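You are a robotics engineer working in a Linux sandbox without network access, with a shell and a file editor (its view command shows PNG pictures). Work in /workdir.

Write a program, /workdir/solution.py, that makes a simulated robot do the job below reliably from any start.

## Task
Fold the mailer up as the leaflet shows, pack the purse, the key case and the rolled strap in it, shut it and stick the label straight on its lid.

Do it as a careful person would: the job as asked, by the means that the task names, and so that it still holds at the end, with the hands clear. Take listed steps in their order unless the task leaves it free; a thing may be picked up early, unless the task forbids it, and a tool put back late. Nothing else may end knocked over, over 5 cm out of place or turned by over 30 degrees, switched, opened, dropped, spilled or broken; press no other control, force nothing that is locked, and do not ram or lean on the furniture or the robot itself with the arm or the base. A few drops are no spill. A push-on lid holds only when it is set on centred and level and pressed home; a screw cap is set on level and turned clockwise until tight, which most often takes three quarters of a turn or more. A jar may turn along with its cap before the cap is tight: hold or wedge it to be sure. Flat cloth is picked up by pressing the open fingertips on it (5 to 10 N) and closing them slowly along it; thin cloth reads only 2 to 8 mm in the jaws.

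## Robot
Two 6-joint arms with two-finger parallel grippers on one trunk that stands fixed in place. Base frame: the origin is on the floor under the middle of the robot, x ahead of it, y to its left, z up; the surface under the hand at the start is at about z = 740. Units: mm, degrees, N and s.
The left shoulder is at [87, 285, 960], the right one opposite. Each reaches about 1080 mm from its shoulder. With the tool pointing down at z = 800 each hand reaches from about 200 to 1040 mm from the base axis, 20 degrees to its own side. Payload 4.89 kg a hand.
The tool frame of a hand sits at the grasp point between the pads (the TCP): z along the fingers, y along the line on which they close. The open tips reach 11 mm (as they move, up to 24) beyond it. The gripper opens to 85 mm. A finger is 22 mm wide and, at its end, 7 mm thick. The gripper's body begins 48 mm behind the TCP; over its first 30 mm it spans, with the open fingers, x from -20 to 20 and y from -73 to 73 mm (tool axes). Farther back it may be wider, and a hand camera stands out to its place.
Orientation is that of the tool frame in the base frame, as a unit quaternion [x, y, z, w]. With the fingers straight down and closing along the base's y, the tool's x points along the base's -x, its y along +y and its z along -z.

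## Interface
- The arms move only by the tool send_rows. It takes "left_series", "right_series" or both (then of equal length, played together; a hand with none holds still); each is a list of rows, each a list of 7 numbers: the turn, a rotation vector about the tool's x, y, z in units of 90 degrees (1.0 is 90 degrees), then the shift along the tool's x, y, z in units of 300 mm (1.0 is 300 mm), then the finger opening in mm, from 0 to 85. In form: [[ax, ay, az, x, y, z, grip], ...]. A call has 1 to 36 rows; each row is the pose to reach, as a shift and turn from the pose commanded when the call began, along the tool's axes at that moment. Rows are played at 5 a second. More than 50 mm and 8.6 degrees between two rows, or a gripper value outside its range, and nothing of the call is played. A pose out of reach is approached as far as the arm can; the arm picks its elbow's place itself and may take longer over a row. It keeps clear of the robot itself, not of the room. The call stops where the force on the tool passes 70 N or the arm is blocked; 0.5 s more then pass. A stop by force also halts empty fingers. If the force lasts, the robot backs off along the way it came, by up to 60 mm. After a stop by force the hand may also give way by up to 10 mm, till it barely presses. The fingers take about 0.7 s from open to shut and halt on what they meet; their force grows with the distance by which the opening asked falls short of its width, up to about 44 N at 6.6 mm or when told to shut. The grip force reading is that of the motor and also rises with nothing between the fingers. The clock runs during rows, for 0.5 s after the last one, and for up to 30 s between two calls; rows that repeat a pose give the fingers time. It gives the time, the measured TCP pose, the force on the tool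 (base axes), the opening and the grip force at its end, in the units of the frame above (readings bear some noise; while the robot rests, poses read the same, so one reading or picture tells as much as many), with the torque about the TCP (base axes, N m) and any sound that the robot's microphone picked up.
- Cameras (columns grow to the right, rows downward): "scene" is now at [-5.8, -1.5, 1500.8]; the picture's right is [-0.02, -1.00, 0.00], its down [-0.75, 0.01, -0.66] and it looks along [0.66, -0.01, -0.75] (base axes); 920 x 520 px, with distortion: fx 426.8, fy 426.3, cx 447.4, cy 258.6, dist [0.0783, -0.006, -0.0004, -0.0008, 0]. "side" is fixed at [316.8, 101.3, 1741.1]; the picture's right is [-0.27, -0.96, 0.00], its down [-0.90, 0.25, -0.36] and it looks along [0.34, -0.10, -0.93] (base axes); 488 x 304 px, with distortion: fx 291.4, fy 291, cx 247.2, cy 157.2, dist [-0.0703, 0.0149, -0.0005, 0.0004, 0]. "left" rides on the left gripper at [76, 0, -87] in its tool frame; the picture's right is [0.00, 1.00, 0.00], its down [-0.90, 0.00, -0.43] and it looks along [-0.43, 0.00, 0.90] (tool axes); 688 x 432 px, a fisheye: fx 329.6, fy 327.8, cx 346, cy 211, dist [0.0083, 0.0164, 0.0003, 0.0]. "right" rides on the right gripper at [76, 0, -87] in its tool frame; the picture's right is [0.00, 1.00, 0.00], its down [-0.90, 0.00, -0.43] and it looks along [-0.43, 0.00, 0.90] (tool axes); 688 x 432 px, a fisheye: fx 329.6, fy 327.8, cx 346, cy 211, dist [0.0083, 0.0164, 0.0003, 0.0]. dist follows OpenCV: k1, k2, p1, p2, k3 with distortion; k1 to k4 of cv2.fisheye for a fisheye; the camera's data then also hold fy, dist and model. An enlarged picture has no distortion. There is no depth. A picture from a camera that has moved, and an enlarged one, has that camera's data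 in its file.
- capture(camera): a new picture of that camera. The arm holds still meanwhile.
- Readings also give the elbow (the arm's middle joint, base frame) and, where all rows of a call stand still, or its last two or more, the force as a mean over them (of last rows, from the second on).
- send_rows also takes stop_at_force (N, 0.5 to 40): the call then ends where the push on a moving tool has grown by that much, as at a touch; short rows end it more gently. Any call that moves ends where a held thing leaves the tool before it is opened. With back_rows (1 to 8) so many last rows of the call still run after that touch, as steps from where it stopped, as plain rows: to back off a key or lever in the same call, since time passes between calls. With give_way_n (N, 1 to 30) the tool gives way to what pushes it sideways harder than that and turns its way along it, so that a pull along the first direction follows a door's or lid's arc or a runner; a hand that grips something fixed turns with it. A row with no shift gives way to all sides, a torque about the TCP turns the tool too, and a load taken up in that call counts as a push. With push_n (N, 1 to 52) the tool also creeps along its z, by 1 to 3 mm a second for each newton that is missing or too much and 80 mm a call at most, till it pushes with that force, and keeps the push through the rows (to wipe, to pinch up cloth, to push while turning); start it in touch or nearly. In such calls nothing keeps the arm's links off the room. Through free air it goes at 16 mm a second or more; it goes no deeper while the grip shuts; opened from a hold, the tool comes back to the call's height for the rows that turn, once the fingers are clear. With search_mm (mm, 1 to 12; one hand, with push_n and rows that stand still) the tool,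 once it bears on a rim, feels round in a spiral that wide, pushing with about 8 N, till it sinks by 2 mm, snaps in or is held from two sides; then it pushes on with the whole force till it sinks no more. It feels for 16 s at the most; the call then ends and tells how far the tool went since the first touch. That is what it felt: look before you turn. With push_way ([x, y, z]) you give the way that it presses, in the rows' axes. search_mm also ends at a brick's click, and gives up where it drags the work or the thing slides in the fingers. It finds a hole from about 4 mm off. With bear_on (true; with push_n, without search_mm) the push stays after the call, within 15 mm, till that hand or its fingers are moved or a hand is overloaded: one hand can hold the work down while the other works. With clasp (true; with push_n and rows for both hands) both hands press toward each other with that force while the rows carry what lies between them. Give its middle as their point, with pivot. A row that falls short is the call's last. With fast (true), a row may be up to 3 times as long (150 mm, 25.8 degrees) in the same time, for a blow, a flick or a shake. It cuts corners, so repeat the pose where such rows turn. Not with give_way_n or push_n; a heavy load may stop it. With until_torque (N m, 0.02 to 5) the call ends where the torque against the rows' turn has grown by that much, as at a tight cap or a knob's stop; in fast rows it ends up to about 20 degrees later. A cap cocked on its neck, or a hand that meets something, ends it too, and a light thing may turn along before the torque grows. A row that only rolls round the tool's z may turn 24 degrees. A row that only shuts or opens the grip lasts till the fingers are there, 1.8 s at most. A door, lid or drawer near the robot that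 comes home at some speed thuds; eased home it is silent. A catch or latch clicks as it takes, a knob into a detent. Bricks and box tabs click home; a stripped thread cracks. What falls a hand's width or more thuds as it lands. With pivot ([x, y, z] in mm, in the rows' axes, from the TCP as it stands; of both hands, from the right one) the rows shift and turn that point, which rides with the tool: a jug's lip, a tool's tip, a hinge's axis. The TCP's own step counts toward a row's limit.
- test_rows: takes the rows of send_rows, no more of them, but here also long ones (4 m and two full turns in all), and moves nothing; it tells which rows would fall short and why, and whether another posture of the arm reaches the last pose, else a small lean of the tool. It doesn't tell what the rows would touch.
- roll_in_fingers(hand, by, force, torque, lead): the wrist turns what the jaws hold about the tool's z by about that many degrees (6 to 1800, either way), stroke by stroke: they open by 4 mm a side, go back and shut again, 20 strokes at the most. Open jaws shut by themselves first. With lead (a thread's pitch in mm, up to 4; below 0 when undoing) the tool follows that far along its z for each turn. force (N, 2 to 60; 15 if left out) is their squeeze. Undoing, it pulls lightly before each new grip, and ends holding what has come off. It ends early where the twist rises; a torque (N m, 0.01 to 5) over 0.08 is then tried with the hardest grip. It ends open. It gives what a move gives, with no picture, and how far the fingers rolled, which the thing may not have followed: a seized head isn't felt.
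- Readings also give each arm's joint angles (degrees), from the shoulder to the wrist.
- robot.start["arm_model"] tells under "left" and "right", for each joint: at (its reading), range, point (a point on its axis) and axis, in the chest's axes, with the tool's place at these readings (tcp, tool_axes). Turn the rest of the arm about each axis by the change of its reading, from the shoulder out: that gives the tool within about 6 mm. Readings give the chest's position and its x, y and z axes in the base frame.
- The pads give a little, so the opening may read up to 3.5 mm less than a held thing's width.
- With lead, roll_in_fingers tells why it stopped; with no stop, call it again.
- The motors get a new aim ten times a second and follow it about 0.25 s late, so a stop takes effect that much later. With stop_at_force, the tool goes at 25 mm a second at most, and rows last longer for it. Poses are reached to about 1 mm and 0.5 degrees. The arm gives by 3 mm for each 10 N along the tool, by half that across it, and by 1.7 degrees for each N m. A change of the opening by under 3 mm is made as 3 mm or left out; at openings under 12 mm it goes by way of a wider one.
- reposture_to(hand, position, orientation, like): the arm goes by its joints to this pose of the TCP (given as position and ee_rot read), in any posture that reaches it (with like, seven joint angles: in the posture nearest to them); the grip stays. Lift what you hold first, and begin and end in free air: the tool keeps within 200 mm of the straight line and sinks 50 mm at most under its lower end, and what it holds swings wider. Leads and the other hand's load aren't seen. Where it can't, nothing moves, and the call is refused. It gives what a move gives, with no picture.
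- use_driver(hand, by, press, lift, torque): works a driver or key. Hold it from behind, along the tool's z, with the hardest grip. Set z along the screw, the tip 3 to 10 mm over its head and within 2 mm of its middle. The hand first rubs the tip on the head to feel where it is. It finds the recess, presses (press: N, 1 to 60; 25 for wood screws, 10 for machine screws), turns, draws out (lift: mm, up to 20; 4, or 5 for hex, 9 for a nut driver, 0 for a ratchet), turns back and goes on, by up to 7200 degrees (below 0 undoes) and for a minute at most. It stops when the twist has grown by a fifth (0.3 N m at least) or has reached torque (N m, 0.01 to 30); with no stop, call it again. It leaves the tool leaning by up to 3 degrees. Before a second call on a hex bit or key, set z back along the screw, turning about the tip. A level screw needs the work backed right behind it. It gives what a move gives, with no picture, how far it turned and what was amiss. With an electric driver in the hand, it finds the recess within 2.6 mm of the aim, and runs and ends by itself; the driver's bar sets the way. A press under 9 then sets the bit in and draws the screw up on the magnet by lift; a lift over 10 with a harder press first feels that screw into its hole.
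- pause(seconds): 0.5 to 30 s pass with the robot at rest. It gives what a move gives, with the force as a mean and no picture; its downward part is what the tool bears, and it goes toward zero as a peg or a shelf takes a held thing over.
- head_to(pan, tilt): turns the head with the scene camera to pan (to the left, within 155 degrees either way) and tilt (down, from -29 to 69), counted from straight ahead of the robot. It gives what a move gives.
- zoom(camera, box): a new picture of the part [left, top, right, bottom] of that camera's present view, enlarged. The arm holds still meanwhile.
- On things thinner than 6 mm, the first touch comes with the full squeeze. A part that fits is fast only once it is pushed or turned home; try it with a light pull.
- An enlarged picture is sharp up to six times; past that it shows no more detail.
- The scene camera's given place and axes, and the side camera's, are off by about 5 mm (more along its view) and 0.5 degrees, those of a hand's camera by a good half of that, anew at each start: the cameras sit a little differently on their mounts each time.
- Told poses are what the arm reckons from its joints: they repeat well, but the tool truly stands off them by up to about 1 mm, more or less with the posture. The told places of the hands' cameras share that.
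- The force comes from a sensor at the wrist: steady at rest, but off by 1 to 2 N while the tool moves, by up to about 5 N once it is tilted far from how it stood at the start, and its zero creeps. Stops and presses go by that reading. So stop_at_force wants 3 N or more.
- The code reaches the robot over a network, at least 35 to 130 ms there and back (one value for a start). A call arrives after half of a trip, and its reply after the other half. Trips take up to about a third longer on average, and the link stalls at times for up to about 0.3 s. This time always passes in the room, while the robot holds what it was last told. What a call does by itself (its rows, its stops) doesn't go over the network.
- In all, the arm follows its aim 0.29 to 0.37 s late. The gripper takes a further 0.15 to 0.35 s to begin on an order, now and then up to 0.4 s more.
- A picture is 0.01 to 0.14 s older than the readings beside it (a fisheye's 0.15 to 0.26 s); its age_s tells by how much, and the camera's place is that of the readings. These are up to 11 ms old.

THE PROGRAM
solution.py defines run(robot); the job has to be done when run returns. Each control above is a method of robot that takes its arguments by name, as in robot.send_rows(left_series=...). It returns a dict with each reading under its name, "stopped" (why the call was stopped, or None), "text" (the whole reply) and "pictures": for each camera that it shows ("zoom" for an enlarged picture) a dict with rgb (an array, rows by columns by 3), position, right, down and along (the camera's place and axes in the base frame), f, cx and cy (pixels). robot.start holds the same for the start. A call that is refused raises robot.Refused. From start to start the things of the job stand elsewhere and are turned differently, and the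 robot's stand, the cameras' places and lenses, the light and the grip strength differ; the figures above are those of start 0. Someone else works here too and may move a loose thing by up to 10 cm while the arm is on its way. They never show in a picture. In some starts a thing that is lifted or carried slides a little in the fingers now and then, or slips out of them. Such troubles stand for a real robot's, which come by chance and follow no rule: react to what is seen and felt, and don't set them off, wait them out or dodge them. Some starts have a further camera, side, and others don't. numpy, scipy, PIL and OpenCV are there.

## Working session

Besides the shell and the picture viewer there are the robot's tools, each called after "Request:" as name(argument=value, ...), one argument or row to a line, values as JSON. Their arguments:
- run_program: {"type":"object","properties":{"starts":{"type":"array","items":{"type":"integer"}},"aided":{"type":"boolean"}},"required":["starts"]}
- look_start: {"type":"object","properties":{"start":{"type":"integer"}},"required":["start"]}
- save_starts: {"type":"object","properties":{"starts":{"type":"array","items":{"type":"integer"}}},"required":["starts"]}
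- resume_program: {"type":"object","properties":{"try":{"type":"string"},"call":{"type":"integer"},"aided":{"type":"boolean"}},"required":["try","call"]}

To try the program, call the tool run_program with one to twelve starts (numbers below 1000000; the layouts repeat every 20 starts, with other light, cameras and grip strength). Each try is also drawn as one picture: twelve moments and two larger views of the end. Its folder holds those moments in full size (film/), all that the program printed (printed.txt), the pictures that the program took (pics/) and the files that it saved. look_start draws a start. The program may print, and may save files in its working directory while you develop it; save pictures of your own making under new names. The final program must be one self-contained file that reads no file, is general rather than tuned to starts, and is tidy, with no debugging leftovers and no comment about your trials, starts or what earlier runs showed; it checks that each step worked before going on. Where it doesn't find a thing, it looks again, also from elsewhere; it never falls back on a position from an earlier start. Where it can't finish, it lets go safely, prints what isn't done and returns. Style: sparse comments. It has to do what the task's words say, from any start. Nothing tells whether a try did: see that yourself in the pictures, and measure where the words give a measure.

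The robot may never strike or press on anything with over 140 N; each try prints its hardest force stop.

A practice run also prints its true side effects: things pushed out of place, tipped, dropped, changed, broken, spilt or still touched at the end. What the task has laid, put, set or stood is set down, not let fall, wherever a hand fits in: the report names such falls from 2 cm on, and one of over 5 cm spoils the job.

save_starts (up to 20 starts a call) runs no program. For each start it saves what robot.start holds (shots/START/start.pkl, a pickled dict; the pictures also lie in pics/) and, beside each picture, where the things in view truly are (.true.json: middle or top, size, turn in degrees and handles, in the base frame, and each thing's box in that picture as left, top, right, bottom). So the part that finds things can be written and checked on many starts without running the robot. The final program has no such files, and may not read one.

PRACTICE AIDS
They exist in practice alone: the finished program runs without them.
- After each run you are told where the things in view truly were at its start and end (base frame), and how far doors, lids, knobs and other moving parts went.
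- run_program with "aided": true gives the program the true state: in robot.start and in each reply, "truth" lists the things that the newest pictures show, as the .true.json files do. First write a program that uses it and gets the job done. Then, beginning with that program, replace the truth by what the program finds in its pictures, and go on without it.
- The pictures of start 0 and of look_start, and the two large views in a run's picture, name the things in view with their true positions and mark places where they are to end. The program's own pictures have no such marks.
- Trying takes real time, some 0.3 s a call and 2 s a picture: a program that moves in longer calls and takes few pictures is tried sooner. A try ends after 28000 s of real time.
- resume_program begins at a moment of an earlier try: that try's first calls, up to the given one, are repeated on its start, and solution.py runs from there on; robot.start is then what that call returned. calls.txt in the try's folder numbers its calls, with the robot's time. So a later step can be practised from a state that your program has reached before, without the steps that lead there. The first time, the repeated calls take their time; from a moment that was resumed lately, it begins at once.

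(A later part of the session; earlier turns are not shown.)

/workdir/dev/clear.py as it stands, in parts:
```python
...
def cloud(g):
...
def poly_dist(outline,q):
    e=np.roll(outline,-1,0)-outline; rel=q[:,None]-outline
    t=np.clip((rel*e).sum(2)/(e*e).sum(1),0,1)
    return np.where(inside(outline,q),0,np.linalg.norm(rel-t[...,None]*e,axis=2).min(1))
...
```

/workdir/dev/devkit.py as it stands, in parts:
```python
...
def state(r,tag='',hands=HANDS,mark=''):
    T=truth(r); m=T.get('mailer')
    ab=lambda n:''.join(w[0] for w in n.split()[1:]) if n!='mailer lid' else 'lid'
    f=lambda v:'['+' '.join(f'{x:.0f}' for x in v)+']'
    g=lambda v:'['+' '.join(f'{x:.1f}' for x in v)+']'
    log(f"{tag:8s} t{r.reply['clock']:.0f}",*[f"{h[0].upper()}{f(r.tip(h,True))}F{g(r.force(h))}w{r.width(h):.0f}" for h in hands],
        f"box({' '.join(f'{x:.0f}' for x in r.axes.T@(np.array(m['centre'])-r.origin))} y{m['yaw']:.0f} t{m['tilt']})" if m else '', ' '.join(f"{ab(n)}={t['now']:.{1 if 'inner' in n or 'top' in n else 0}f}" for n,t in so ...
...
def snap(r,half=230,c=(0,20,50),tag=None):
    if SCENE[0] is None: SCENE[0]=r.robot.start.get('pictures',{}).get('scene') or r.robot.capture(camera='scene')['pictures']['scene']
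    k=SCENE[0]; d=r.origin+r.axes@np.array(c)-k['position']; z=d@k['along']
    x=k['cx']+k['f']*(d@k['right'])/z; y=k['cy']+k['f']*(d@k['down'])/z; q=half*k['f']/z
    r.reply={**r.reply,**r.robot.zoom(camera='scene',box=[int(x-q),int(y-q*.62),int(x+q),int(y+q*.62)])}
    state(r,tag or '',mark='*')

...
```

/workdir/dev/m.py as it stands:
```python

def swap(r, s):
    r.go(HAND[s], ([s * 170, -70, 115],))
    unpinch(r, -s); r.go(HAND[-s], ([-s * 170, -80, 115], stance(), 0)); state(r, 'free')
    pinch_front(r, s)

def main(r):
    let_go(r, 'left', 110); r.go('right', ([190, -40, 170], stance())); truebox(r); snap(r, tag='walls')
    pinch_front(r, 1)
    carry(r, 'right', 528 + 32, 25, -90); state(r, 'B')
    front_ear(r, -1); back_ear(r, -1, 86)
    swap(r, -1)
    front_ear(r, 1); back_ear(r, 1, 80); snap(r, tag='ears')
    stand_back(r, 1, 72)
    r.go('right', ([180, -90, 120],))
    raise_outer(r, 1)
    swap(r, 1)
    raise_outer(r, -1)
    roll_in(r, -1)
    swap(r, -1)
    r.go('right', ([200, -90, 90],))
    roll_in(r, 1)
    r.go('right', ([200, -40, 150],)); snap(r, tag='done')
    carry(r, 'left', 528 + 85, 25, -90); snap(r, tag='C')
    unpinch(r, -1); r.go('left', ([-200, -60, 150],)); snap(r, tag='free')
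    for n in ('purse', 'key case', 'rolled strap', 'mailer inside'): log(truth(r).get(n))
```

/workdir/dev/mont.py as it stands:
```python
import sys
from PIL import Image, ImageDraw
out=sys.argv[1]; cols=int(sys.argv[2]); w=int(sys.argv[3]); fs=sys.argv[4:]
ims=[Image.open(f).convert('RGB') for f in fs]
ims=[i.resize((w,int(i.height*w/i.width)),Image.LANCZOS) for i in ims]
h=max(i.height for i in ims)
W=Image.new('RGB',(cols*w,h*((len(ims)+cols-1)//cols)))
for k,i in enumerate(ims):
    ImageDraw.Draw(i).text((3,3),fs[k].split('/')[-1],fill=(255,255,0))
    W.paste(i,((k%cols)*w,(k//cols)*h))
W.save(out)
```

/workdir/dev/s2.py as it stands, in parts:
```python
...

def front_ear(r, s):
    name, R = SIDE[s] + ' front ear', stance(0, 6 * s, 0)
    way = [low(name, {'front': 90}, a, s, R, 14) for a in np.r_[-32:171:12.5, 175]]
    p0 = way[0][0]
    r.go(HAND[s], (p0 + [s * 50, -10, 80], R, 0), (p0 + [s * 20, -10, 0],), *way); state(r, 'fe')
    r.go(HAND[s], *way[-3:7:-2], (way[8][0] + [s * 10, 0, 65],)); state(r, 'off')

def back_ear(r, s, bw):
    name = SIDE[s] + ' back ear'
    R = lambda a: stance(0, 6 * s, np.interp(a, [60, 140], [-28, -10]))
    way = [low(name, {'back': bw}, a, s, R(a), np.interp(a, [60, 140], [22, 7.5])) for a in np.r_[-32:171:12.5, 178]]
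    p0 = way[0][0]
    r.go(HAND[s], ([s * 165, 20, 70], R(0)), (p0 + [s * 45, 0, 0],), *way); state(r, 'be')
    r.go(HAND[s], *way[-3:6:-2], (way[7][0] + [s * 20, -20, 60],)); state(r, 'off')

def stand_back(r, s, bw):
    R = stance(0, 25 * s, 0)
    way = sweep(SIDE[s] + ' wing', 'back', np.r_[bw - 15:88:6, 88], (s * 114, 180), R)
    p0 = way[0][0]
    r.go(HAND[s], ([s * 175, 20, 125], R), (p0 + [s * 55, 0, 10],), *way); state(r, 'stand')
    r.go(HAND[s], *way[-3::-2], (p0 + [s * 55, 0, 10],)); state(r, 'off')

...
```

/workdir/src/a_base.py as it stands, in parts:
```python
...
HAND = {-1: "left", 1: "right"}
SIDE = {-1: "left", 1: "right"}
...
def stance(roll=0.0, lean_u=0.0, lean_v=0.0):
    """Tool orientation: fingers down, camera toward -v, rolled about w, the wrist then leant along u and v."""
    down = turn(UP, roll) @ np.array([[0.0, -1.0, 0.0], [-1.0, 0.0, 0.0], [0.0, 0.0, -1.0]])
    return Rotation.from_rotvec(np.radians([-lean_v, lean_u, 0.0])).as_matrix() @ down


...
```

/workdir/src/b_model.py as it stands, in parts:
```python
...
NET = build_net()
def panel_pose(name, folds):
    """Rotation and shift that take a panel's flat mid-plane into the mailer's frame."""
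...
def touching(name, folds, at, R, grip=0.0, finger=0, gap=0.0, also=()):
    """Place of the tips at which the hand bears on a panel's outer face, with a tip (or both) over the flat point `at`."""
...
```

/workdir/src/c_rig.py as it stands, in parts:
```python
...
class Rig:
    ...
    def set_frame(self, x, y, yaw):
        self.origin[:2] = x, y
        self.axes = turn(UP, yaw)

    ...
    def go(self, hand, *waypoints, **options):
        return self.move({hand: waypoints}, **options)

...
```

```bash
cd /workdir; cat dev/clear.py dev/t1.py dev/mk.sh dev/show.sh dev/cam.py
```

```text
"""Offline clearance checks: hand cloud against the mailer's panels and boxes."""
import numpy as np, functools
exec(open('/workdir/src/a_base.py').read()); exec(open('/workdir/src/b_model.py').read())
np.set_printoptions(precision=1, suppress=True, linewidth=200)
@functools.lru_cache(None)
def cloud(g):
    P=[]; sh=24-tip_reach(g)
    for d in np.r_[0,1.5,3,5,6,7:113:2]:
        o=np.interp(d+sh*(d>49),[0,6,7,39,49,92,102,112],[g/2+6.5,g/2+6.5,g/2+13,g/2+13,30+.42*g,62+.13*g,62+.13*g,37])
        i=g/2 if d<42 else max(0,np.interp(d,[42,72-sh],[g/2,0 if g<30 else 15])) if d<72-sh else 0
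        w=np.interp(d,[0,1.5,3,5,39,44],[6,9.6,10.6,11,11,13.5])
        for s in(-1,1):
            for y in np.linspace(i,o,max(2,int((o-i)/3))):
                ww=19.5 if d>42 and y<20+g/2*np.interp(d,[42,95],[1,0]) else w
                if d>80 and y<30: ww=max(ww,np.interp(d,[90,112],[19.5,32]))
                for x in((-ww,0,ww) if y not in(i,o) else np.linspace(-ww,ww,7)): P.append([x,s*y,-d])
    for d in np.r_[112:320:4]-sh:
        r=np.interp(d+sh,[112,160,200,215],[37.5,38,42,58])
        P+=[[r*np.cos(a),r*np.sin(a),-d] for a in np.arange(0,6.28,.1)]
    for x in np.r_[62:101:4]:
        for y in(-13,0,13): P+=[[x,y,-d+sh] for d in np.r_[104:145:4]]
    for x in(-57,-47): P+=[[x,y,-d+sh] for y in np.r_[-20:21:5] for d in np.r_[104:151:4]]
    return np.array(P)
def poly_dist(outline,q):
    e=np.roll(outline,-1,0)-outline; rel=q[:,None]-outline
    t=np.clip((rel*e).sum(2)/(e*e).sum(1),0,1)
    return np.where(inside(outline,q),0,np.linalg.norm(rel-t[...,None]*e,axis=2).min(1))
def gaps(tip,R,g,folds,mind=0):
    C=cloud(round(g)); C=C[-C[:,2]>=mind]; W=C@R.T+tip; out={}
    for n in NET:
        P,t=panel_pose(n,folds); L=(W-t)@P
        k=np.abs(L[:,2])<40
        if not k.any(): continue
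        d=np.hypot(poly_dist(NET[n][3],L[k,:2]),np.maximum(np.abs(L[k,2])-1.5,0)); i=d.argmin()
        out[n]=(d[i],C[k][i])
    out['table']=(W[:,2].min(),C[W[:,2].argmin()])
    return out
def report(rows,limit=7,skip=('table',),mind=0):
    """rows: (label,tip,R,grip,folds)"""
    for lab,tip,R,g,f in rows:
        G=gaps(np.array(tip,float),R,g,f,mind)
        print(f'{lab!s:>6} {np.round(tip)}',*[f"| {n} {d:.1f} d{-c[2]:.0f}" for n,(d,c) in G.items() if d<limit and n not in skip])
def depth_behind(tip,R,g,folds,name):
    """how far the hand reaches behind (outer side) / in front of a panel's mid plane, within its outline"""
    W=cloud(round(g))@R.T+tip; P,t=panel_pose(name,folds); L=(W-t)@P; k=inside(NET[name][3],L[:,:2])
    return (L[k,2].min(),L[k,2].max()) if k.any() else (np.nan,np.nan)
def extent(rows):
    W=np.vstack([cloud(round(g))@R.T+np.array(tip) for _,tip,R,g,_ in rows]); return W
exec(open('/workdir/dev/clear.py').read())
import itertools
def low(name, folds, angle, s, R, z, at=125):
    v = np.sign(NET[name][3][0, 1]); h = z
    for _ in range(3):
        p = touching(name, {**folds, name: angle}, (s * at, v * (54 + h)), R)
        h += z - p[2]
    return p, R
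name='right back ear'
def pgap(W,n,f):
    P,t=panel_pose(n,f); L=(W-t)@P; k=np.abs(L[:,2])<30
    return np.hypot(poly_dist(NET[n][3],L[k,:2]),np.maximum(np.abs(L[k,2])-1.5,0)).min() if k.any() else 30
C=cloud(0); C=C[C[:,2]>-200]
for a in (-30,0,25):
    res=[]
    for roll,lu,lv,z in itertools.product((0,30,60,90,-30,-60),(15,25,32,40),(-25,-10,0,12,25),(15,26)):
        R=stance(roll,lu,lv); p,_=low(name,{'back':85},a,1,R,z,131)
        W=C@R.T+p
        g=min(pgap(W,'right wing',{'back':b}) for b in (78,84,90))
        k=(W[:,2]<82)&(W[:,1]>50)
        res.append((g,W[k,0].max() if k.any() else 0,roll,lu,lv,z))
    print(a); res=[r for r in res if r[0]>5]
    for r in sorted(res,key=lambda r:r[1]-2*min(r[0],12))[:14]: print('   ',np.round(r))
#!/bin/bash
cd /workdir; cat src/[a-c]_*.py dev/devkit.py "$@" > solution.py; python3 -m py_compile solution.py
#!/bin/bash
cd /workdir; d=$(ls -d runs/*/ | tail -1); cat $d/log.txt; n=${3:-$(grep -c '\*$' $d/log.txt)}; python3 dev/mont.py pics/m.png ${1:-3} ${2:-600} $(ls $d/pics/*.png | grep -v /000_ | tail -$n)
import numpy as np, json, cv2
from PIL import Image
def load(f):
    c=json.load(open(f.replace('.png','.json'))); c['rgb']=np.array(Image.open(f).convert('RGB')); return c
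def project(c,P):
    P=np.asarray(P,float); d=P-np.asarray(c['position'])
    x=d@np.asarray(c['right']); y=d@np.asarray(c['down']); z=d@np.asarray(c['along'])
    k=c.get('dist'); fy=c.get('fy',c['f'])
    if c.get('model')=='fisheye':
        r=np.hypot(x,y)+1e-9; t=np.arctan2(r,z); td=t*(1+k[0]*t**2+k[1]*t**4+k[2]*t**6+k[3]*t**8)
        a,b=x/r*td,y/r*td
    else:
        a,b=x/z,y/z
        if k is not None:
            r2=a*a+b*b; s=1+k[0]*r2+k[1]*r2*r2+k[4]*r2**3
            a,b=a*s+2*k[2]*a*b+k[3]*(r2+2*a*a),b*s+k[2]*(r2+2*b*b)+2*k[3]*a*b
    return np.stack([c['f']*a+c['cx'],fy*b+c['cy']],-1)
def ortho(c,o,yaw,ur,vr,z,s):
    u=np.arange(ur[0],ur[1],1/s); v=np.arange(vr[1],vr[0],-1/s)
    U,V=np.meshgrid(u,v); ca,sa=np.cos(np.radians(yaw)),np.sin(np.radians(yaw))
    P=np.stack([o[0]+ca*U-sa*V,o[1]+sa*U+ca*V,np.full_like(U,z)],-1)
    q=project(c,P).astype(np.float32)
    return cv2.remap(c['rgb'],q[...,0],q[...,1],cv2.INTER_CUBIC)
```

```bash
cd /workdir; cat > dev/t1.py <<'EOF'
exec(open('/workdir/dev/clear.py').read())
def low(name, folds, angle, s, R, z, at=125):
    v = np.sign(NET[name][3][0, 1]); h = z
    for _ in range(3):
        p = touching(name, {**folds, name: angle}, (s * at, v * (54 + h)), R)
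        h += z - p[2]
    return p, R
name='right back ear'; s=1
def pgap(W,n,f):
    P,t=panel_pose(n,f); L=(W-t)@P; k=np.abs(L[:,2])<30
    return np.hypot(poly_dist(NET[n][3],L[k,:2]),np.maximum(np.abs(L[k,2])-1.5,0)).min() if k.any() else 30
C=cloud(0); C=C[C[:,2]>-260]
K=[-30,0,25,55,90,140]
def R(a): return stance(np.interp(a,K,[-60,-60,-55,-35,0,0])*s, np.interp(a,K,[27,28,30,22,8,6])*s, np.interp(a,K,[14,0,-22,-28,-22,-10]))
for a in np.r_[-32:171:12.5,178]:
    p,_=low(name,{'back':85},a,1,R(a),np.interp(a,[30,140],[26,7.5]),np.interp(a,[30,70],[131,125]))
    W=C@R(a).T+p
    k=(W[:,2]<82)&(W[:,1]>50)
    f={'back':85,'front':85,'right front ear':89}
    print(a,p,'wing',[round(pgap(W,'right wing',{'back':b})) for b in (72,78,84,90)],'lid',[round(pgap(W,'lid',{'back':b})) for b in (78,90)],'fe',round(pgap(W,'right front ear',f)),'umax',round(W[k,0].max()) if k.any() else 0, 'zmin',W[:,2].min().round(1), 'ear', round(pgap(W[-C[:,2]>45],name,{'back':85,name:a})))
EOF
python3 dev/t1.py
```

```text
-32.0 [116.3  91.7  26. ] wing [11, 10, 11, 18] lid [9, 17] fe 88 umax 183 zmin 22.3 ear 34
-19.5 [122.8  86.7  26. ] wing [11, 10, 9, 11] lid [20, 16] fe 88 umax 191 zmin 22.2 ear 33
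-7.0 [128.4  80.1  26. ] wing [9, 15, 9, 8] lid [39, 16] fe 91 umax 196 zmin 22.0 ear 33
5.5 [132.7  72.   26. ] wing [9, 13, 16, 13] lid [44, 36] fe 104 umax 198 zmin 21.8 ear 32
18.0 [134.9  61.4  26. ] wing [20, 12, 11, 16] lid [45, 46] fe 82 umax 188 zmin 21.3 ear 31
30.5 [132.9  48.1  25.9] wing [35, 28, 20, 11] lid [46, 43] fe 66 umax 165 zmin 21.4 ear 30
43.0 [128.1  39.2  23.8] wing [44, 31, 22, 14] lid [48, 43] fe 48 umax 132 zmin 19.9 ear 28
55.5 [124.5  33.9  21.7] wing [46, 43, 28, 19] lid [50, 45] fe 35 umax 0 zmin 17.1 ear 26
68.0 [119.4  28.8  19.6] wing [47, 43, 31, 24] lid [46, 38] fe 24 umax 0 zmin 15.1 ear 25
80.5 [111.5  22.8  17.5] wing [55, 47, 41, 17] lid [45, 36] fe 12 umax 0 zmin 13.6 ear 22
93.0 [100.9  18.7  15.4] wing [30, 58, 48, 18] lid [56, 24] fe 5 umax 0 zmin 12.4 ear 19
105.5 [93.9 16.6 13.3] wing [30, 30, 27, 14] lid [30, 16] fe 3 umax 0 zmin 10.6 ear 17
118.0 [86.3 15.9 11.2] wing [30, 30, 21, 9] lid [30, 9] fe 2 umax 0 zmin 8.9 ear 15
130.5 [78.2 17.   9.1] wing [60, 26, 14, 2] lid [27, 2] fe 2 umax 0 zmin 7.1 ear 13
143.0 [70.2 20.4  7.5] wing [54, 18, 6, 0] lid [19, 0] fe 3 umax 0 zmin 5.8 ear 11
155.5 [62.8 26.6  7.5] wing [24, 12, 0, 0] lid [12, 0] fe 9 umax 0 zmin 5.8 ear 10
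168.0 [57.  34.9  7.5] wing [16, 4, 0, 1] lid [4, 0] fe 18 umax 0 zmin 5.8 ear 7
178.0 [54.  42.2  7.5] wing [9, 0, 0, 0] lid [0, 0] fe 26 umax 78 zmin 5.8 ear 4
```

```bash
cd /workdir; python3 - <<'EOF'
s=open('dev/s2.py').read()
a=s.index('def low('); b=s.index('def front_ear')
s=s[:a]+'''def low(name, folds, angle, s, R, z, at=125):
    v = np.sign(NET[name][3][0, 1]); h = z
    for _ in range(3):
        p = touching(name, {**folds, name: angle}, (s * at, v * (54 + h)), R)
        h += z - p[2]
    return p, R

'''+s[b:]
a=s.index('def back_ear'); b=s.index('def stand_back')
s=s[:a]+'''def back_ear(r, s, bw):
    name, K = SIDE[s] + ' back ear', [-30, 0, 25, 55, 90, 140]
    R = lambda a: stance(s * np.interp(a, K, [-60, -60, -55, -35, 0, 0]), s * np.interp(a, K, [27, 28, 30, 22, 8, 6]), np.interp(a, K, [14, 0, -22, -28, -22, -13]))
    way = [low(name, {'back': bw}, a, s, R(a), np.interp(a, [30, 140], [26, 7.5]), np.interp(a, [30, 70], [131, 125])) for a in np.r_[-32:171:12.5, 178]]
    p0 = way[0][0]
    r.go(HAND[s], ([s * 170, 30, 110], R(-30)), (p0 + [s * 45, 5, 50],), (p0 + [s * 22, 5, 0],), (p0 + [s * 4, 5, 0],), *way); state(r, 'be')
    r.go(HAND[s], *way[-3:6:-2], (way[7][0] + [s * 20, -20, 60],)); state(r, 'off')

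'''+s[b:]
open('dev/s2.py','w').write(s)
EOF
dev/mk.sh dev/s1.py dev/s2.py dev/m.py; cat runs/034_start0/calls.txt | sed -n 24,32p
```

```text
24 67.2 s send_rows
25 74.6 s send_rows
26 87.2 s pause
27 90.8 s send_rows
28 93.0 s send_rows
```

Request:
resume_program(
  try="034_start0",
  call=28,
  aided=true,
)

```text
start 0: the program ran to its end; ended at 247 s after 56 calls; force stops 0; side effects: parcel on the floor; picture: runs/036_start0/film.png
truly, at the start (base frame, mm): mailer middle [637.0, 42.0, 741.0], turned -81.0 degrees; purse middle [617.0, 347.0, 758.0], turned -77.0 degrees; mailer inside top [641.0, 43.0, 743.0], turned -81.0 degrees; key case middle [702.0, 357.0, 758.0], turned -88.0 degrees; rolled strap middle [786.0, 366.0, 759.0], turned 97.0 degrees; label middle [633.0, -272.0, 815.0], turned -82.0 degrees; label feeder middle [692.0, -263.0, 777.0], turned -82.0 degrees; mailer right inner wall middle [665.0, -138.0, 741.0], turned to 0.0 degrees (shut 90.0, open 0.0); mailer right wall top middle [660.0, -108.0, 741.0], turned to 0.0 degrees (shut 90.0, open 0.0); mailer right front ear middle [575.0, -82.0, 741.0], turned to -0.0 degrees (shut 90.0, open 0.0); mailer right outer wall middle [655.0, -77.0, 741.0], turned to -0.0 degrees (shut 90.0, open 0.0); mailer right back ear middle [734.0, -58.0, 741.0], turned to 0.0 degrees (shut 90.0, open 0.0); mailer front wall middle [557.0, 30.0, 741.0], turned to -0.0 degrees (shut 90.0, open 0.0); mailer left inner wall middle [610.0, 222.0, 741.0], turned to 0.0 degrees (shut 90.0, open 0.0); order board middle [702.0, 357.0, 744.0], turned -83.0 degrees; mailer right lid wing middle [813.0, -34.0, 741.0], turned to 0.0 degrees (shut 90.0, open 0.0)
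truly, at the end (base frame, mm): mailer middle [667.0, -26.0, 30.0], turned 0.0 degrees; purse middle [617.0, 347.0, 758.0], turned -77.0 degrees; mailer inside top [667.0, -22.0, 32.0], turned 0.0 degrees; key case middle [702.0, 357.0, 758.0], turned -88.0 degrees; rolled strap middle [786.0, 366.0, 759.0], turned 97.0 degrees; label middle [633.0, -272.0, 815.0], turned -82.0 degrees; label feeder middle [692.0, -263.0, 777.0], turned -82.0 degrees; order board middle [702.0, 357.0, 744.0], turned -83.0 degrees
truly, parts that move: mailer right inner wall turns from 90 (shut) to 0 (open) degrees: 0 at the start, 0 to 0 on the way, -0 at the end; mailer right wall top turns from 90 (shut) to 0 (open) degrees: 0 at the start, 0 to 0.5 on the way, 0.4 at the end; mailer right front ear turns from 90 (shut) to 0 (open) degrees: -0 at the start, -8 to -0 on the way, -7.9 at the end; mailer right outer wall turns from 90 (shut) to 0 (open) degrees: -0 at the start, -0 to 3.3 on the way, 0.4 at the end; mailer right back ear turns from 90 (shut) to 0 (open) degrees: 0 at the start, -87.6 to 0 on the way, -87.6 at the end; mailer front wall turns from 90 (shut) to 0 (open) degrees: -0 at the start, -0 to 92.7 on the way, 92.6 at the end; mailer left inner wall turns from 90 (shut) to 0 (open) degrees: 0 at the start, 0 to 1.2 on the way, 1.1 at the end; mailer right lid wing turns from 90 (shut) to 0 (open) degrees: 0 at the start, -10.3 to 0.1 on the way, -10.3 at the end
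```

```bash
cd /workdir; cat runs/036_start0/log.txt | cut -c1-250 | head -50; cat runs/036_start0/calls.txt | head -40; cat runs/035_start0/log.txt | cut -c1-250 | head
```

```text
start    t93 L[-174 2 4]F[0.4 -7.7 34.6]w0 R[146 137 181]F[-0.3 0.5 -0.8]w0 box(0 0 2 y-87 t0) bw=88 lbe=-13 lfe=-8
walls    t98 L[-174 2 95]F[0.9 0.2 -0.3]w0 R[190 -40 169]F[-0.2 0.1 -0.2]w0 box(0 0 2 y-87 t0) lbe=-13 lfe=-8 rfe=-8*
pinch    t103 L[-174 2 95]F[0.5 0.4 -0.4]w0 R[45 -54 22]F[0.2 -0.1 -0.2]w3 box(0 0 2 y-87 t0) bw=87 fw=90 lbe=-13 lfe=-8 rfe=-8
B        t104 L[-176 50 95]F[0.6 -0.0 -0.3]w0 R[45 -55 23]F[-0.4 0.6 -0.8]w3 box(1 -1 2 y-90 t0) bw=86 fw=90 lbe=-13 rbe=-13 rfe=-8
fe       t112 L[-55 -37 15]F[-0.8 1.7 -1.1]w0 R[45 -55 23]F[0.2 -0.9 -0.3]w3 box(-0 -1 2 y-90 t0) bw=85 fw=90 lbe=-13 lfe=172 rfe=-8
off      t114 L[-128 -27 79]F[0.0 0.6 -0.9]w0 R[44 -54 23]F[-0.2 0.7 -0.5]w3 box(-0 -1 2 y-90 t0) fw=90 lbe=-13 lfe=89 rfe=-8
be       t123 L[-62 50 23]F[-37.2 11.3 27.5]w0 R[54 -58 20]F[29.2 -10.1 -0.5]w5 box(56 -5 4 y-97 t2) bw=102 fw=92 lbe=38 lfe=88 llw=103 low=-8 lwt=6.2 rfe=-8
off      t126 L[-145 14 82]F[0.2 0.2 -0.8]w0 R[45 -54 23]F[0.2 0.1 -0.4]w3 box(40 -1 7 y-90 t3) bw=88 fw=90 lbe=18 lfe=88 llw=54 low=-3 rfe=-8 row=3
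free     t133 L[-170 -70 115]F[0.4 -0.0 -0.4]w0 R[170 -80 115]F[-0.9 -0.4 -0.2]w0 box(41 -0 2 y-90 t0) fw=85 lfe=88 llw=54 rfe=-8
pinch    t140 L[-46 -64 27]F[-2.7 -29.9 19.1]w21 R[170 -80 116]F[-0.3 0.1 -0.6]w0 box(44 -10 18 y-93 t47) bw=58 fw=93 lbe=18 lfe=88 llw=42 rbe=-13
fe       t146 L[-46 -62 33]F[-4.7 -28.6 32.8]w16 R[55 -37 15]F[-0.6 -0.4 -0.5]w0 box(44 -8 16 y-93 t40) bw=58 fw=93 lbe=18 lfe=88 llw=43 rfe=-8
off      t148 L[-46 -62 33]F[-4.8 -29.0 32.9]w16 R[129 -27 79]F[-0.2 -0.3 -1.1]w0 box(44 -8 16 y-93 t40) bw=51 fw=93 lbe=18 lfe=88 rbe=-13
   > stopped in row 18 (left hand): the held thing left the tool; the commanded pose is now the measured one
   > heard: thud
be       t159 L[-49 -67 28]F[0.8 0.2 -0.9]w0 R[54 42 8]F[-0.7 -0.5 -1.0]w0 box(51 107 -710 y0 t10) 
off      t162 L[-48 -67 28]F[0.6 0.4 -0.8]w0 R[145 14 81]F[-0.9 -1.0 -1.5]w0 box(51 107 -710 y0 t10) 
ears     t162 L[-48 -67 28]F[0.6 0.4 -0.8]w0 R[145 14 81]F[-0.9 -1.0 -1.5]w0 box(51 107 -710 y0 t10) *
stand    t166 L[-49 -67 28]F[0.7 0.3 -0.7]w0 R[113 70 126]F[-0.8 0.7 -0.4]w0 box(51 107 -710 y0 t10) 
off      t168 L[-49 -67 28]F[0.9 0.2 -0.9]w0 R[168 141 104]F[-0.6 0.0 -0.8]w0 box(51 107 -710 y0 t10) 
outer    t175 L[-49 -67 28]F[1.0 0.6 -1.0]w0 R[101 -41 97]F[-0.4 -1.8 -1.1]w0 box(51 107 -710 y0 t10) *
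off      t178 L[-49 -67 28]F[1.2 0.3 -1.0]w0 R[213 -98 40]F[-0.4 -1.2 -1.5]w0 box(51 107 -710 y0 t10) 
free     t184 L[-173 -90 123]F[0.4 -0.2 -0.7]w0 R[170 -72 115]F[-0.5 -1.6 -1.6]w0 box(51 107 -710 y0 t10) 
pinch    t189 L[-173 -90 123]F[0.6 0.2 -0.3]w0 R[45 -56 22]F[-0.6 0.0 -0.5]w0 box(51 107 -710 y0 t10) 
outer    t194 L[-103 -49 103]F[-0.8 -0.1 1.0]w0 R[45 -56 22]F[-0.3 0.1 -0.5]w0 box(51 107 -710 y0 t10) *
off      t197 L[-216 -109 48]F[0.1 -0.0 1.2]w0 R[45 -56 22]F[-0.3 -0.1 -0.2]w0 box(51 107 -710 y0 t10) 
over     t202 L[-82 -17 60]F[-0.0 -0.3 0.1]w55 R[45 -56 22]F[-0.4 -0.3 -0.3]w0 box(51 107 -710 y0 t10) 
in       t206 L[-91 -16 37]F[0.9 0.4 -0.2]w14 R[45 -56 22]F[-0.6 -0.2 -0.3]w0 box(51 107 -710 y0 t10) 
pinch    t207 L[-93 -16 37]F[0.6 -0.2 -0.4]w7 R[45 -56 22]F[-0.4 -0.3 -0.2]w0 box(51 107 -710 y0 t10) 
stroke   t210 L[-93 -16 8]F[0.5 -0.0 0.0]w7 R[45 -56 22]F[-0.4 -0.1 -0.4]w0 box(51 107 -710 y0 t10) 
off      t212 L[-92 -14 84]F[0.4 -0.1 -0.2]w24 R[45 -56 22]F[-0.4 -0.1 -0.3]w0 box(51 107 -710 y0 t10) 
free     t219 L[-172 -80 123]F[0.8 0.6 0.0]w24 R[171 -81 115]F[-1.2 0.2 -0.7]w0 box(51 107 -710 y0 t10) 
pinch    t224 L[-49 -67 27]F[1.1 -0.3 -0.8]w0 R[170 -81 115]F[-0.7 -0.3 -0.4]w0 box(51 107 -710 y0 t10) 
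over     t229 L[-49 -67 27]F[0.8 0.1 -0.4]w0 R[80 -7 55]F[-0.3 -0.5 -0.6]w55 box(51 107 -710 y0 t10) 
in       t233 L[-49 -67 27]F[0.6 0.1 -0.5]w0 R[88 -5 32]F[-1.0 -0.3 -0.6]w14 box(51 107 -710 y0 t10) 
pinch    t234 L[-49 -67 27]F[1.0 0.2 -0.8]w0 R[89 -4 32]F[-1.1 -0.6 -0.6]w8 box(51 107 -710 y0 t10) 
stroke   t237 L[-49 -67 27]F[0.9 -0.1 -0.7]w0 R[89 -5 3]F[-0.2 -0.1 -0.2]w8 box(51 107 -710 y0 t10) 
off      t239 L[-48 -67 27]F[1.0 -0.3 -0.7]w0 R[89 -5 80]F[-0.6 -0.2 -0.7]w24 box(51 107 -710 y0 t10) 
done     t241 L[-48 -67 27]F[1.0 -0.1 -0.4]w0 R[200 -41 150]F[-0.9 -0.4 -0.7]w24 box(51 107 -710 y0 t10) *
C        t242 L[-49 -67 26]F[1.0 -0.2 -0.4]w0 R[200 -94 150]F[-0.9 0.0 -0.6]w24 box(51 54 -710 y0 t10) *
free     t247 L[-202 -69 156]F[1.0 -0.3 -0.3]w40 R[200 -94 150]F[-1.4 -0.2 -0.4]w24 box(51 54 -710 y0 t10) *
{'name': 'purse', 'centre': [617.0, 347.0, 758.0], 'size': [56.0, 50.0, 19.0], 'yaw': -77.0, 'tilt': 0, 'foot_top_z': [749.0, 767.0]}
{'name': 'key case', 'centre': [702.0, 357.0, 758.0], 'size': [72.0, 34.0, 18.0], 'yaw': -88.0, 'tilt': 0, 'foot_top_z': [749.0, 767.0]}
{'name': 'rolled strap', 'centre': [786.0, 366.0, 759.0], 'size': [52.0, 52.0, 20.0], 'yaw': 97.0, 'tilt': 0, 'foot_top_z': [749.0, 769.0]}
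{'name': 'mailer inside', 'top': [667.0, -22.0, 32.0], 'size': [142.0, 81.0], 'yaw': 0.0}
1 2.6 s send_rows
2 4.2 s send_rows
3 6.0 s send_rows
4 7.8 s send_rows
5 9.1 s send_rows
6 12.1 s send_rows
7 13.9 s send_rows
8 15.8 s send_rows
9 21.6 s send_rows
10 23.9 s send_rows
11 25.7 s send_rows
12 31.7 s send_rows
13 33.7 s send_rows
14 33.8 s zoom
15 36.0 s send_rows
16 37.8 s send_rows
17 39.8 s send_rows
18 45.6 s send_rows
19 56.2 s pause
20 58.4 s send_rows
21 60.1 s send_rows
22 63.4 s send_rows
23 65.2 s send_rows
24 67.2 s send_rows
25 74.6 s send_rows
26 87.2 s pause
27 90.8 s send_rows
28 93.0 s send_rows
29 95.0 s send_rows
30 97.7 s send_rows
31 97.8 s capture
32 98.0 s zoom
33 103.0 s send_rows
34 104.4 s send_rows
35 111.5 s send_rows
36 113.5 s send_rows
37 121.6 s send_rows
38 123.1 s send_rows
39 126.0 s send_rows
40 127.4 s send_rows
start    t93 L[-174 2 4]F[0.4 -7.7 34.6]w0 R[146 137 181]F[-0.3 0.5 -0.8]w0 box(0 0 2 y-87 t0) bw=88 lbe=-13 lfe=-8
walls    t98 L[-174 2 95]F[0.9 0.2 -0.3]w0 R[190 -40 169]F[-0.2 0.1 -0.2]w0 box(0 0 2 y-87 t0) lbe=-13 lfe=-8 rfe=-8*
pinch    t103 L[-174 2 95]F[0.5 0.2 -0.5]w0 R[45 -54 22]F[0.3 0.3 -0.6]w3 box(1 -1 2 y-87 t0) bw=86 fw=90 lbe=-13 lfe=-8 rfe=-8
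B        t104 L[-176 50 95]F[0.2 -0.0 -0.5]w0 R[45 -54 23]F[-0.2 0.7 -0.5]w3 box(1 -1 2 y-90 t0) bw=86 fw=89 lbe=-13 rbe=-13 rfe=-8
fe       t112 L[-55 -37 15]F[0.3 0.9 -0.6]w0 R[45 -54 23]F[0.1 -0.3 -0.3]w3 box(-0 -1 2 y-90 t0) bw=86 fw=89 lbe=-13 lfe=171 rfe=-8
off      t114 L[-129 -28 79]F[0.3 0.4 -0.9]w0 R[45 -54 23]F[-0.4 0.1 -0.5]w3 box(-0 -1 2 y-90 t0) fw=89 lbe=-13 lfe=88 rfe=-8
be       t120 L[-57 43 14]F[-16.3 0.6 11.3]w0 R[50 -53 22]F[12.9 1.3 -0.1]w8 box(27 7 2 y-104 t1) bw=93 fw=91 lbe=109 lfe=88 llw=33 rfe=-8
off      t122 L[-150 19 82]F[0.2 -0.1 0.0]w0 R[45 -55 23]F[0.1 0.4 0.1]w3 box(9 -1 3 y-90 t1) bw=87 fw=89 lbe=57 lfe=84 llw=13 rfe=-8
free     t129 L[-170 -70 115]F[0.2 -0.0 0.3]w0 R[170 -80 115]F[-0.2 -0.2 -0.4]w0 box(9 -0 1 y-90 t0) lfe=84 llw=13 rfe=-8
pinch    t134 L[-45 -54 23]F[0.5 -0.1 -0.9]w3 R[170 -80 115]F[-0.8 -0.2 -0.7]w0 box(9 -0 2 y-90 t0) bw=86 fw=90 lbe=57 lfe=84 llw=13 lid=2 rfe=-8
```

View /workdir/runs/036_start0/film.png

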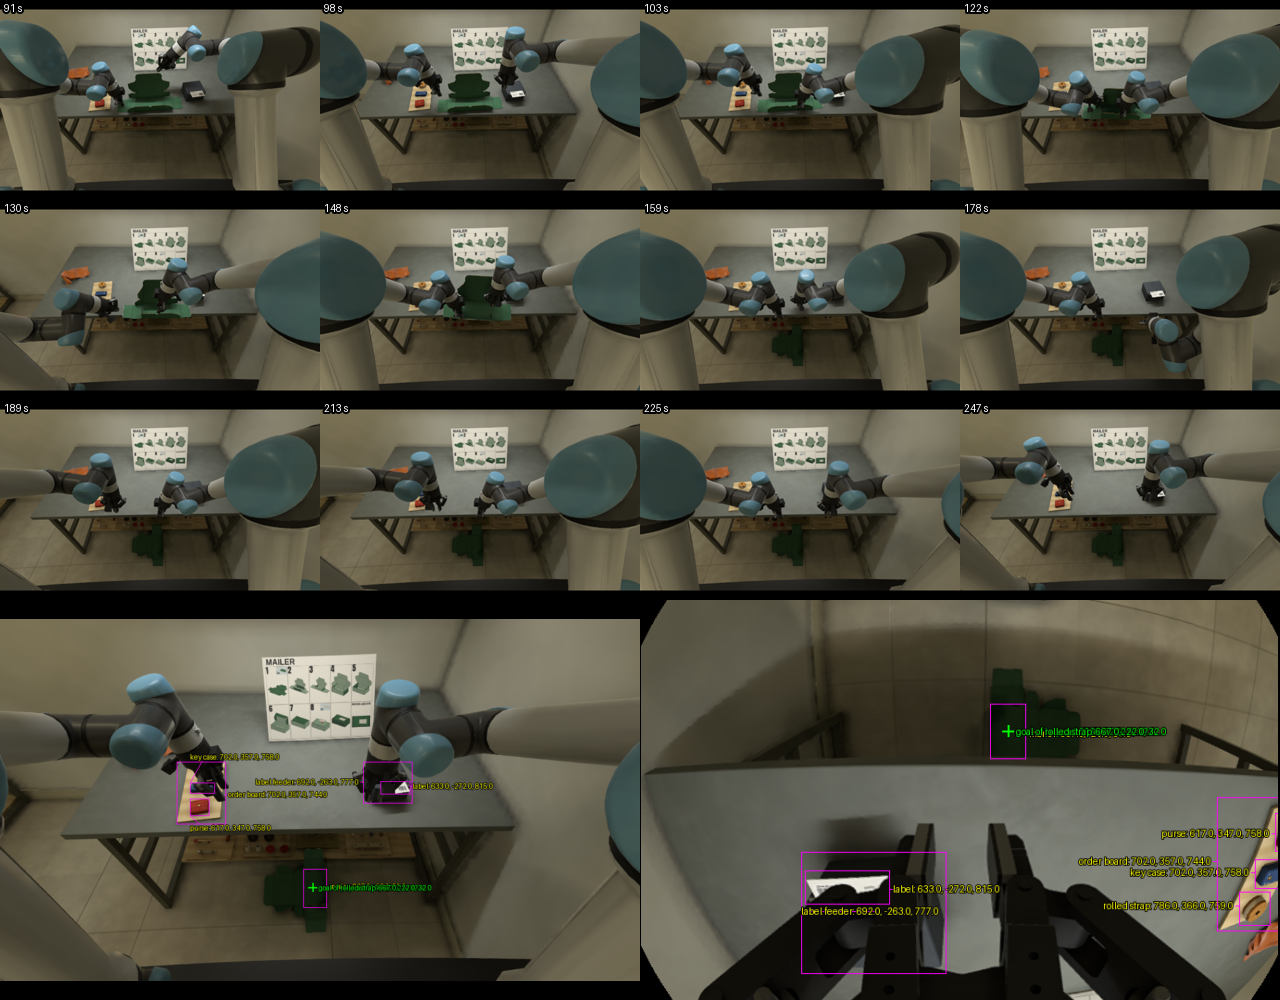

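```bash
cd /workdir; cp dev/m.py dev/m_fold2.py; cat > dev/m.py <<'EOF'

def main(r):
    s=-1; bw=86
    r.set_frame(560,25,-90)
    name, K = SIDE[s] + ' back ear', [-30, 0, 25, 55, 90, 140]
    R = lambda a: stance(s * np.interp(a, K, [-60, -60, -55, -35, 0, 0]), s * np.interp(a, K, [27, 28, 30, 22, 8, 6]), np.interp(a, K, [14, 0, -22, -28, -22, -13]))
    way = [low(name, {'back': bw}, a, s, R(a), np.interp(a, [30, 140], [26, 7.5]), np.interp(a, [30, 70], [131, 125])) for a in np.r_[-32:171:12.5, 178]]
    p0 = way[0][0]
    for i,w in enumerate([([s * 170, 30, 110], R(-30)), (p0 + [s * 45, 5, 50],), (p0 + [s * 22, 5, 0],), (p0 + [s * 4, 5, 0],), *way[:7]]):
        r.go(HAND[s], w, (None,))
        snap(r, half=130, c=(-110,60,90), tag=str(i))
EOF
dev/mk.sh dev/s1.py dev/s2.py dev/m.py
```

```text
(no output)
```

Request:
resume_program(
  try="036_start0",
  call=36,
  aided=true,
)

```text
start 0: the program ran to its end; ended at 131 s after 23 calls; force stops 0; side effects: parcel front is still touched; parcel left back ear is still touched; parcel left dust is still touched; picture: runs/037_start0/film.png
truly, at the start (base frame, mm): mailer middle [637.0, 42.0, 741.0], turned -81.0 degrees; purse middle [617.0, 347.0, 758.0], turned -77.0 degrees; mailer inside top [641.0, 43.0, 743.0], turned -81.0 degrees; key case middle [702.0, 357.0, 758.0], turned -88.0 degrees; rolled strap middle [786.0, 366.0, 759.0], turned 97.0 degrees; label middle [633.0, -272.0, 815.0], turned -82.0 degrees; label feeder middle [692.0, -263.0, 777.0], turned -82.0 degrees; mailer right inner wall middle [665.0, -138.0, 741.0], turned to 0.0 degrees (shut 90.0, open 0.0); mailer right wall top middle [660.0, -108.0, 741.0], turned to 0.0 degrees (shut 90.0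, open 0.0); mailer right front ear middle [575.0, -82.0, 741.0], turned to -0.0 degrees (shut 90.0, open 0.0); mailer right outer wall middle [655.0, -77.0, 741.0], turned to -0.0 degrees (shut 90.0, open 0.0); mailer right back ear middle [734.0, -58.0, 741.0], turned to 0.0 degrees (shut 90.0, open 0.0); mailer front wall middle [557.0, 30.0, 741.0], turned to -0.0 degrees (shut 90.0, open 0.0); mailer left inner wall middle [610.0, 222.0, 741.0], turned to 0.0 degrees (shut 90.0, open 0.0); order board middle [702.0, 357.0, 744.0], turned -83.0 degrees; mailer right lid wing middle [813.0, -34.0, 741.0], turned to 0.0 degrees (shut 90.0, open 0.0)
truly, at the end (base frame, mm): mailer middle [558.0, 24.0, 743.0], turned -90.0 degrees; purse middle [617.0, 347.0, 758.0], turned -77.0 degrees; mailer inside top [562.0, 24.0, 745.0], turned -90.0 degrees; key case middle [702.0, 357.0, 758.0], turned -88.0 degrees; rolled strap middle [786.0, 366.0, 759.0], turned 97.0 degrees; label middle [633.0, -272.0, 815.0], turned -82.0 degrees; mailer left back ear middle [595.0, 135.0, 768.0], turned to 24.9 degrees (shut 90.0, open 0.0); mailer front wall middle [504.0, 23.0, 771.0], turned to 90.4 degrees (shut 90.0, open 0.0); mailer left wall top middle [557.0, 176.0, 741.0], turned to 3.5 degrees (shut 90.0, open 0.0); mailer left outer wall middle [557.0, 145.0, 743.0], turned to -4.4 degrees (shut 90.0, open 0.0); mailer right front ear middle [501.0, -90.0, 768.0], turned to -8.0 degrees (shut 90.0, open 0.0); mailer left inner wall middle [557.0, 206.0, 742.0], turned to 0.7 degrees (shut 90.0, open 0.0); mailer left lid wing middle [584.0, 125.0, 850.0], turned to 2.4 degrees (shut 90.0, open 0.0); mailer left front ear middle [527.0, 114.0, 771.0], turned to 88.6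 degrees (shut 90.0, open 0.0); mailer right outer wall middle [559.0, -97.0, 742.0], turned to 0.3 degrees (shut 90.0, open 0.0); mailer right lid wing middle [586.0, -79.0, 847.0], turned to 0.1 degrees (shut 90.0, open 0.0)
truly, parts that move: mailer right inner wall turns from 90 (shut) to 0 (open) degrees: 0 at the start, 0 to 0 on the way, -0 at the end; mailer right wall top turns from 90 (shut) to 0 (open) degrees: 0 at the start, 0 to 0.5 on the way, 0.4 at the end; mailer right front ear turns from 90 (shut) to 0 (open) degrees: -0 at the start, -8 to -0 on the way, -8 at the end; mailer right outer wall turns from 90 (shut) to 0 (open) degrees: -0 at the start, -0 to 0.3 on the way, 0.3 at the end; mailer right back ear turns from 90 (shut) to 0 (open) degrees: 0 at the start, -12.9 to 0 on the way, -12.9 at the end; mailer front wall turns from 90 (shut) to 0 (open) degrees: -0 at the start, -0 to 90.4 on the way, 90.4 at the end; mailer left inner wall turns from 90 (shut) to 0 (open) degrees: 0 at the start, 0 to 0.8 on the way, 0.7 at the end; mailer right lid wing turns from 90 (shut) to 0 (open) degrees: 0 at the start, 0 to 0.1 on the way, 0.1 at the end
```

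```bash
cd /workdir; dev/show.sh 4 480 | cut -c1-200
```

```text
start    t114 L[-128 -26 79]F[0.0 0.6 -0.9]w0 R[45 -53 23]F[-0.2 0.7 -0.5]w3 box(0 0 2 y-90 t0) fw=90 lbe=-13 lfe=89 rfe=-8
0        t116 L[-170 31 111]F[1.6 -0.1 -0.7]w0 R[45 -54 23]F[-0.3 0.7 -0.3]w3 box(1 -0 2 y-90 t0) bw=85 fw=90 lbe=-13 rbe=-13 rfe=-8*
1        t118 L[-162 96 76]F[1.3 -0.0 -0.6]w0 R[45 -54 23]F[-0.1 0.4 -0.4]w3 box(1 -0 2 y-90 t0) bw=84 fw=90 lbe=-13 rbe=-13 rfe=-8*
2        t120 L[-139 96 26]F[1.1 0.2 -0.3]w0 R[45 -54 23]F[-0.1 -0.2 -0.2]w3 box(1 -0 2 y-90 t0) bw=84 fw=90 lbe=-13 rfe=-8*
3        t121 L[-121 96 26]F[1.4 0.1 -1.2]w0 R[45 -54 23]F[0.1 0.6 -0.1]w3 box(1 -0 2 y-90 t0) bw=84 fw=90 lbe=-13 rfe=-8*
4        t122 L[-116 91 26]F[0.8 0.7 -0.7]w0 R[45 -54 23]F[-0.4 0.4 -0.3]w3 box(1 -0 2 y-90 t0) bw=84 fw=90 lbe=-13 rfe=-8*
5        t124 L[-124 86 26]F[1.6 0.1 -1.4]w0 R[45 -54 23]F[-0.1 0.2 -0.6]w3 box(1 -0 2 y-90 t0) bw=84 fw=90 lbe=-13 rfe=-8*
6        t125 L[-129 79 26]F[1.3 0.9 -1.3]w0 R[45 -54 23]F[-0.5 -0.1 -0.4]w3 box(1 -0 2 y-90 t0) bw=84 fw=90 lbe=-8 rfe=-8*
7        t126 L[-133 71 26]F[0.8 0.9 -0.8]w0 R[45 -54 23]F[-0.1 -0.1 -0.3]w3 box(1 -1 2 y-90 t0) fw=90 lbe=3 lfe=89 rfe=-8*
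8        t128 L[-135 61 26]F[0.3 1.1 -0.6]w0 R[45 -54 22]F[0.5 -0.8 -0.1]w3 box(1 -1 2 y-90 t0) fw=90 lbe=13 lfe=89 rfe=-8*
9        t129 L[-133 47 26]F[0.7 1.7 -0.4]w0 R[45 -54 22]F[0.2 -1.1 -0.4]w3 box(1 -1 2 y-90 t0) bw=96 fw=90 lbe=24 lfe=89 rfe=-8*
10       t131 L[-131 41 26]F[-6.6 6.1 5.3]w0 R[46 -55 23]F[6.0 -3.4 1.0]w3 box(1 -2 3 y-90 t1) fw=90 lbe=25 lfe=89 llw=2 low=-4 lwt=3.5 rfe=-8*
```

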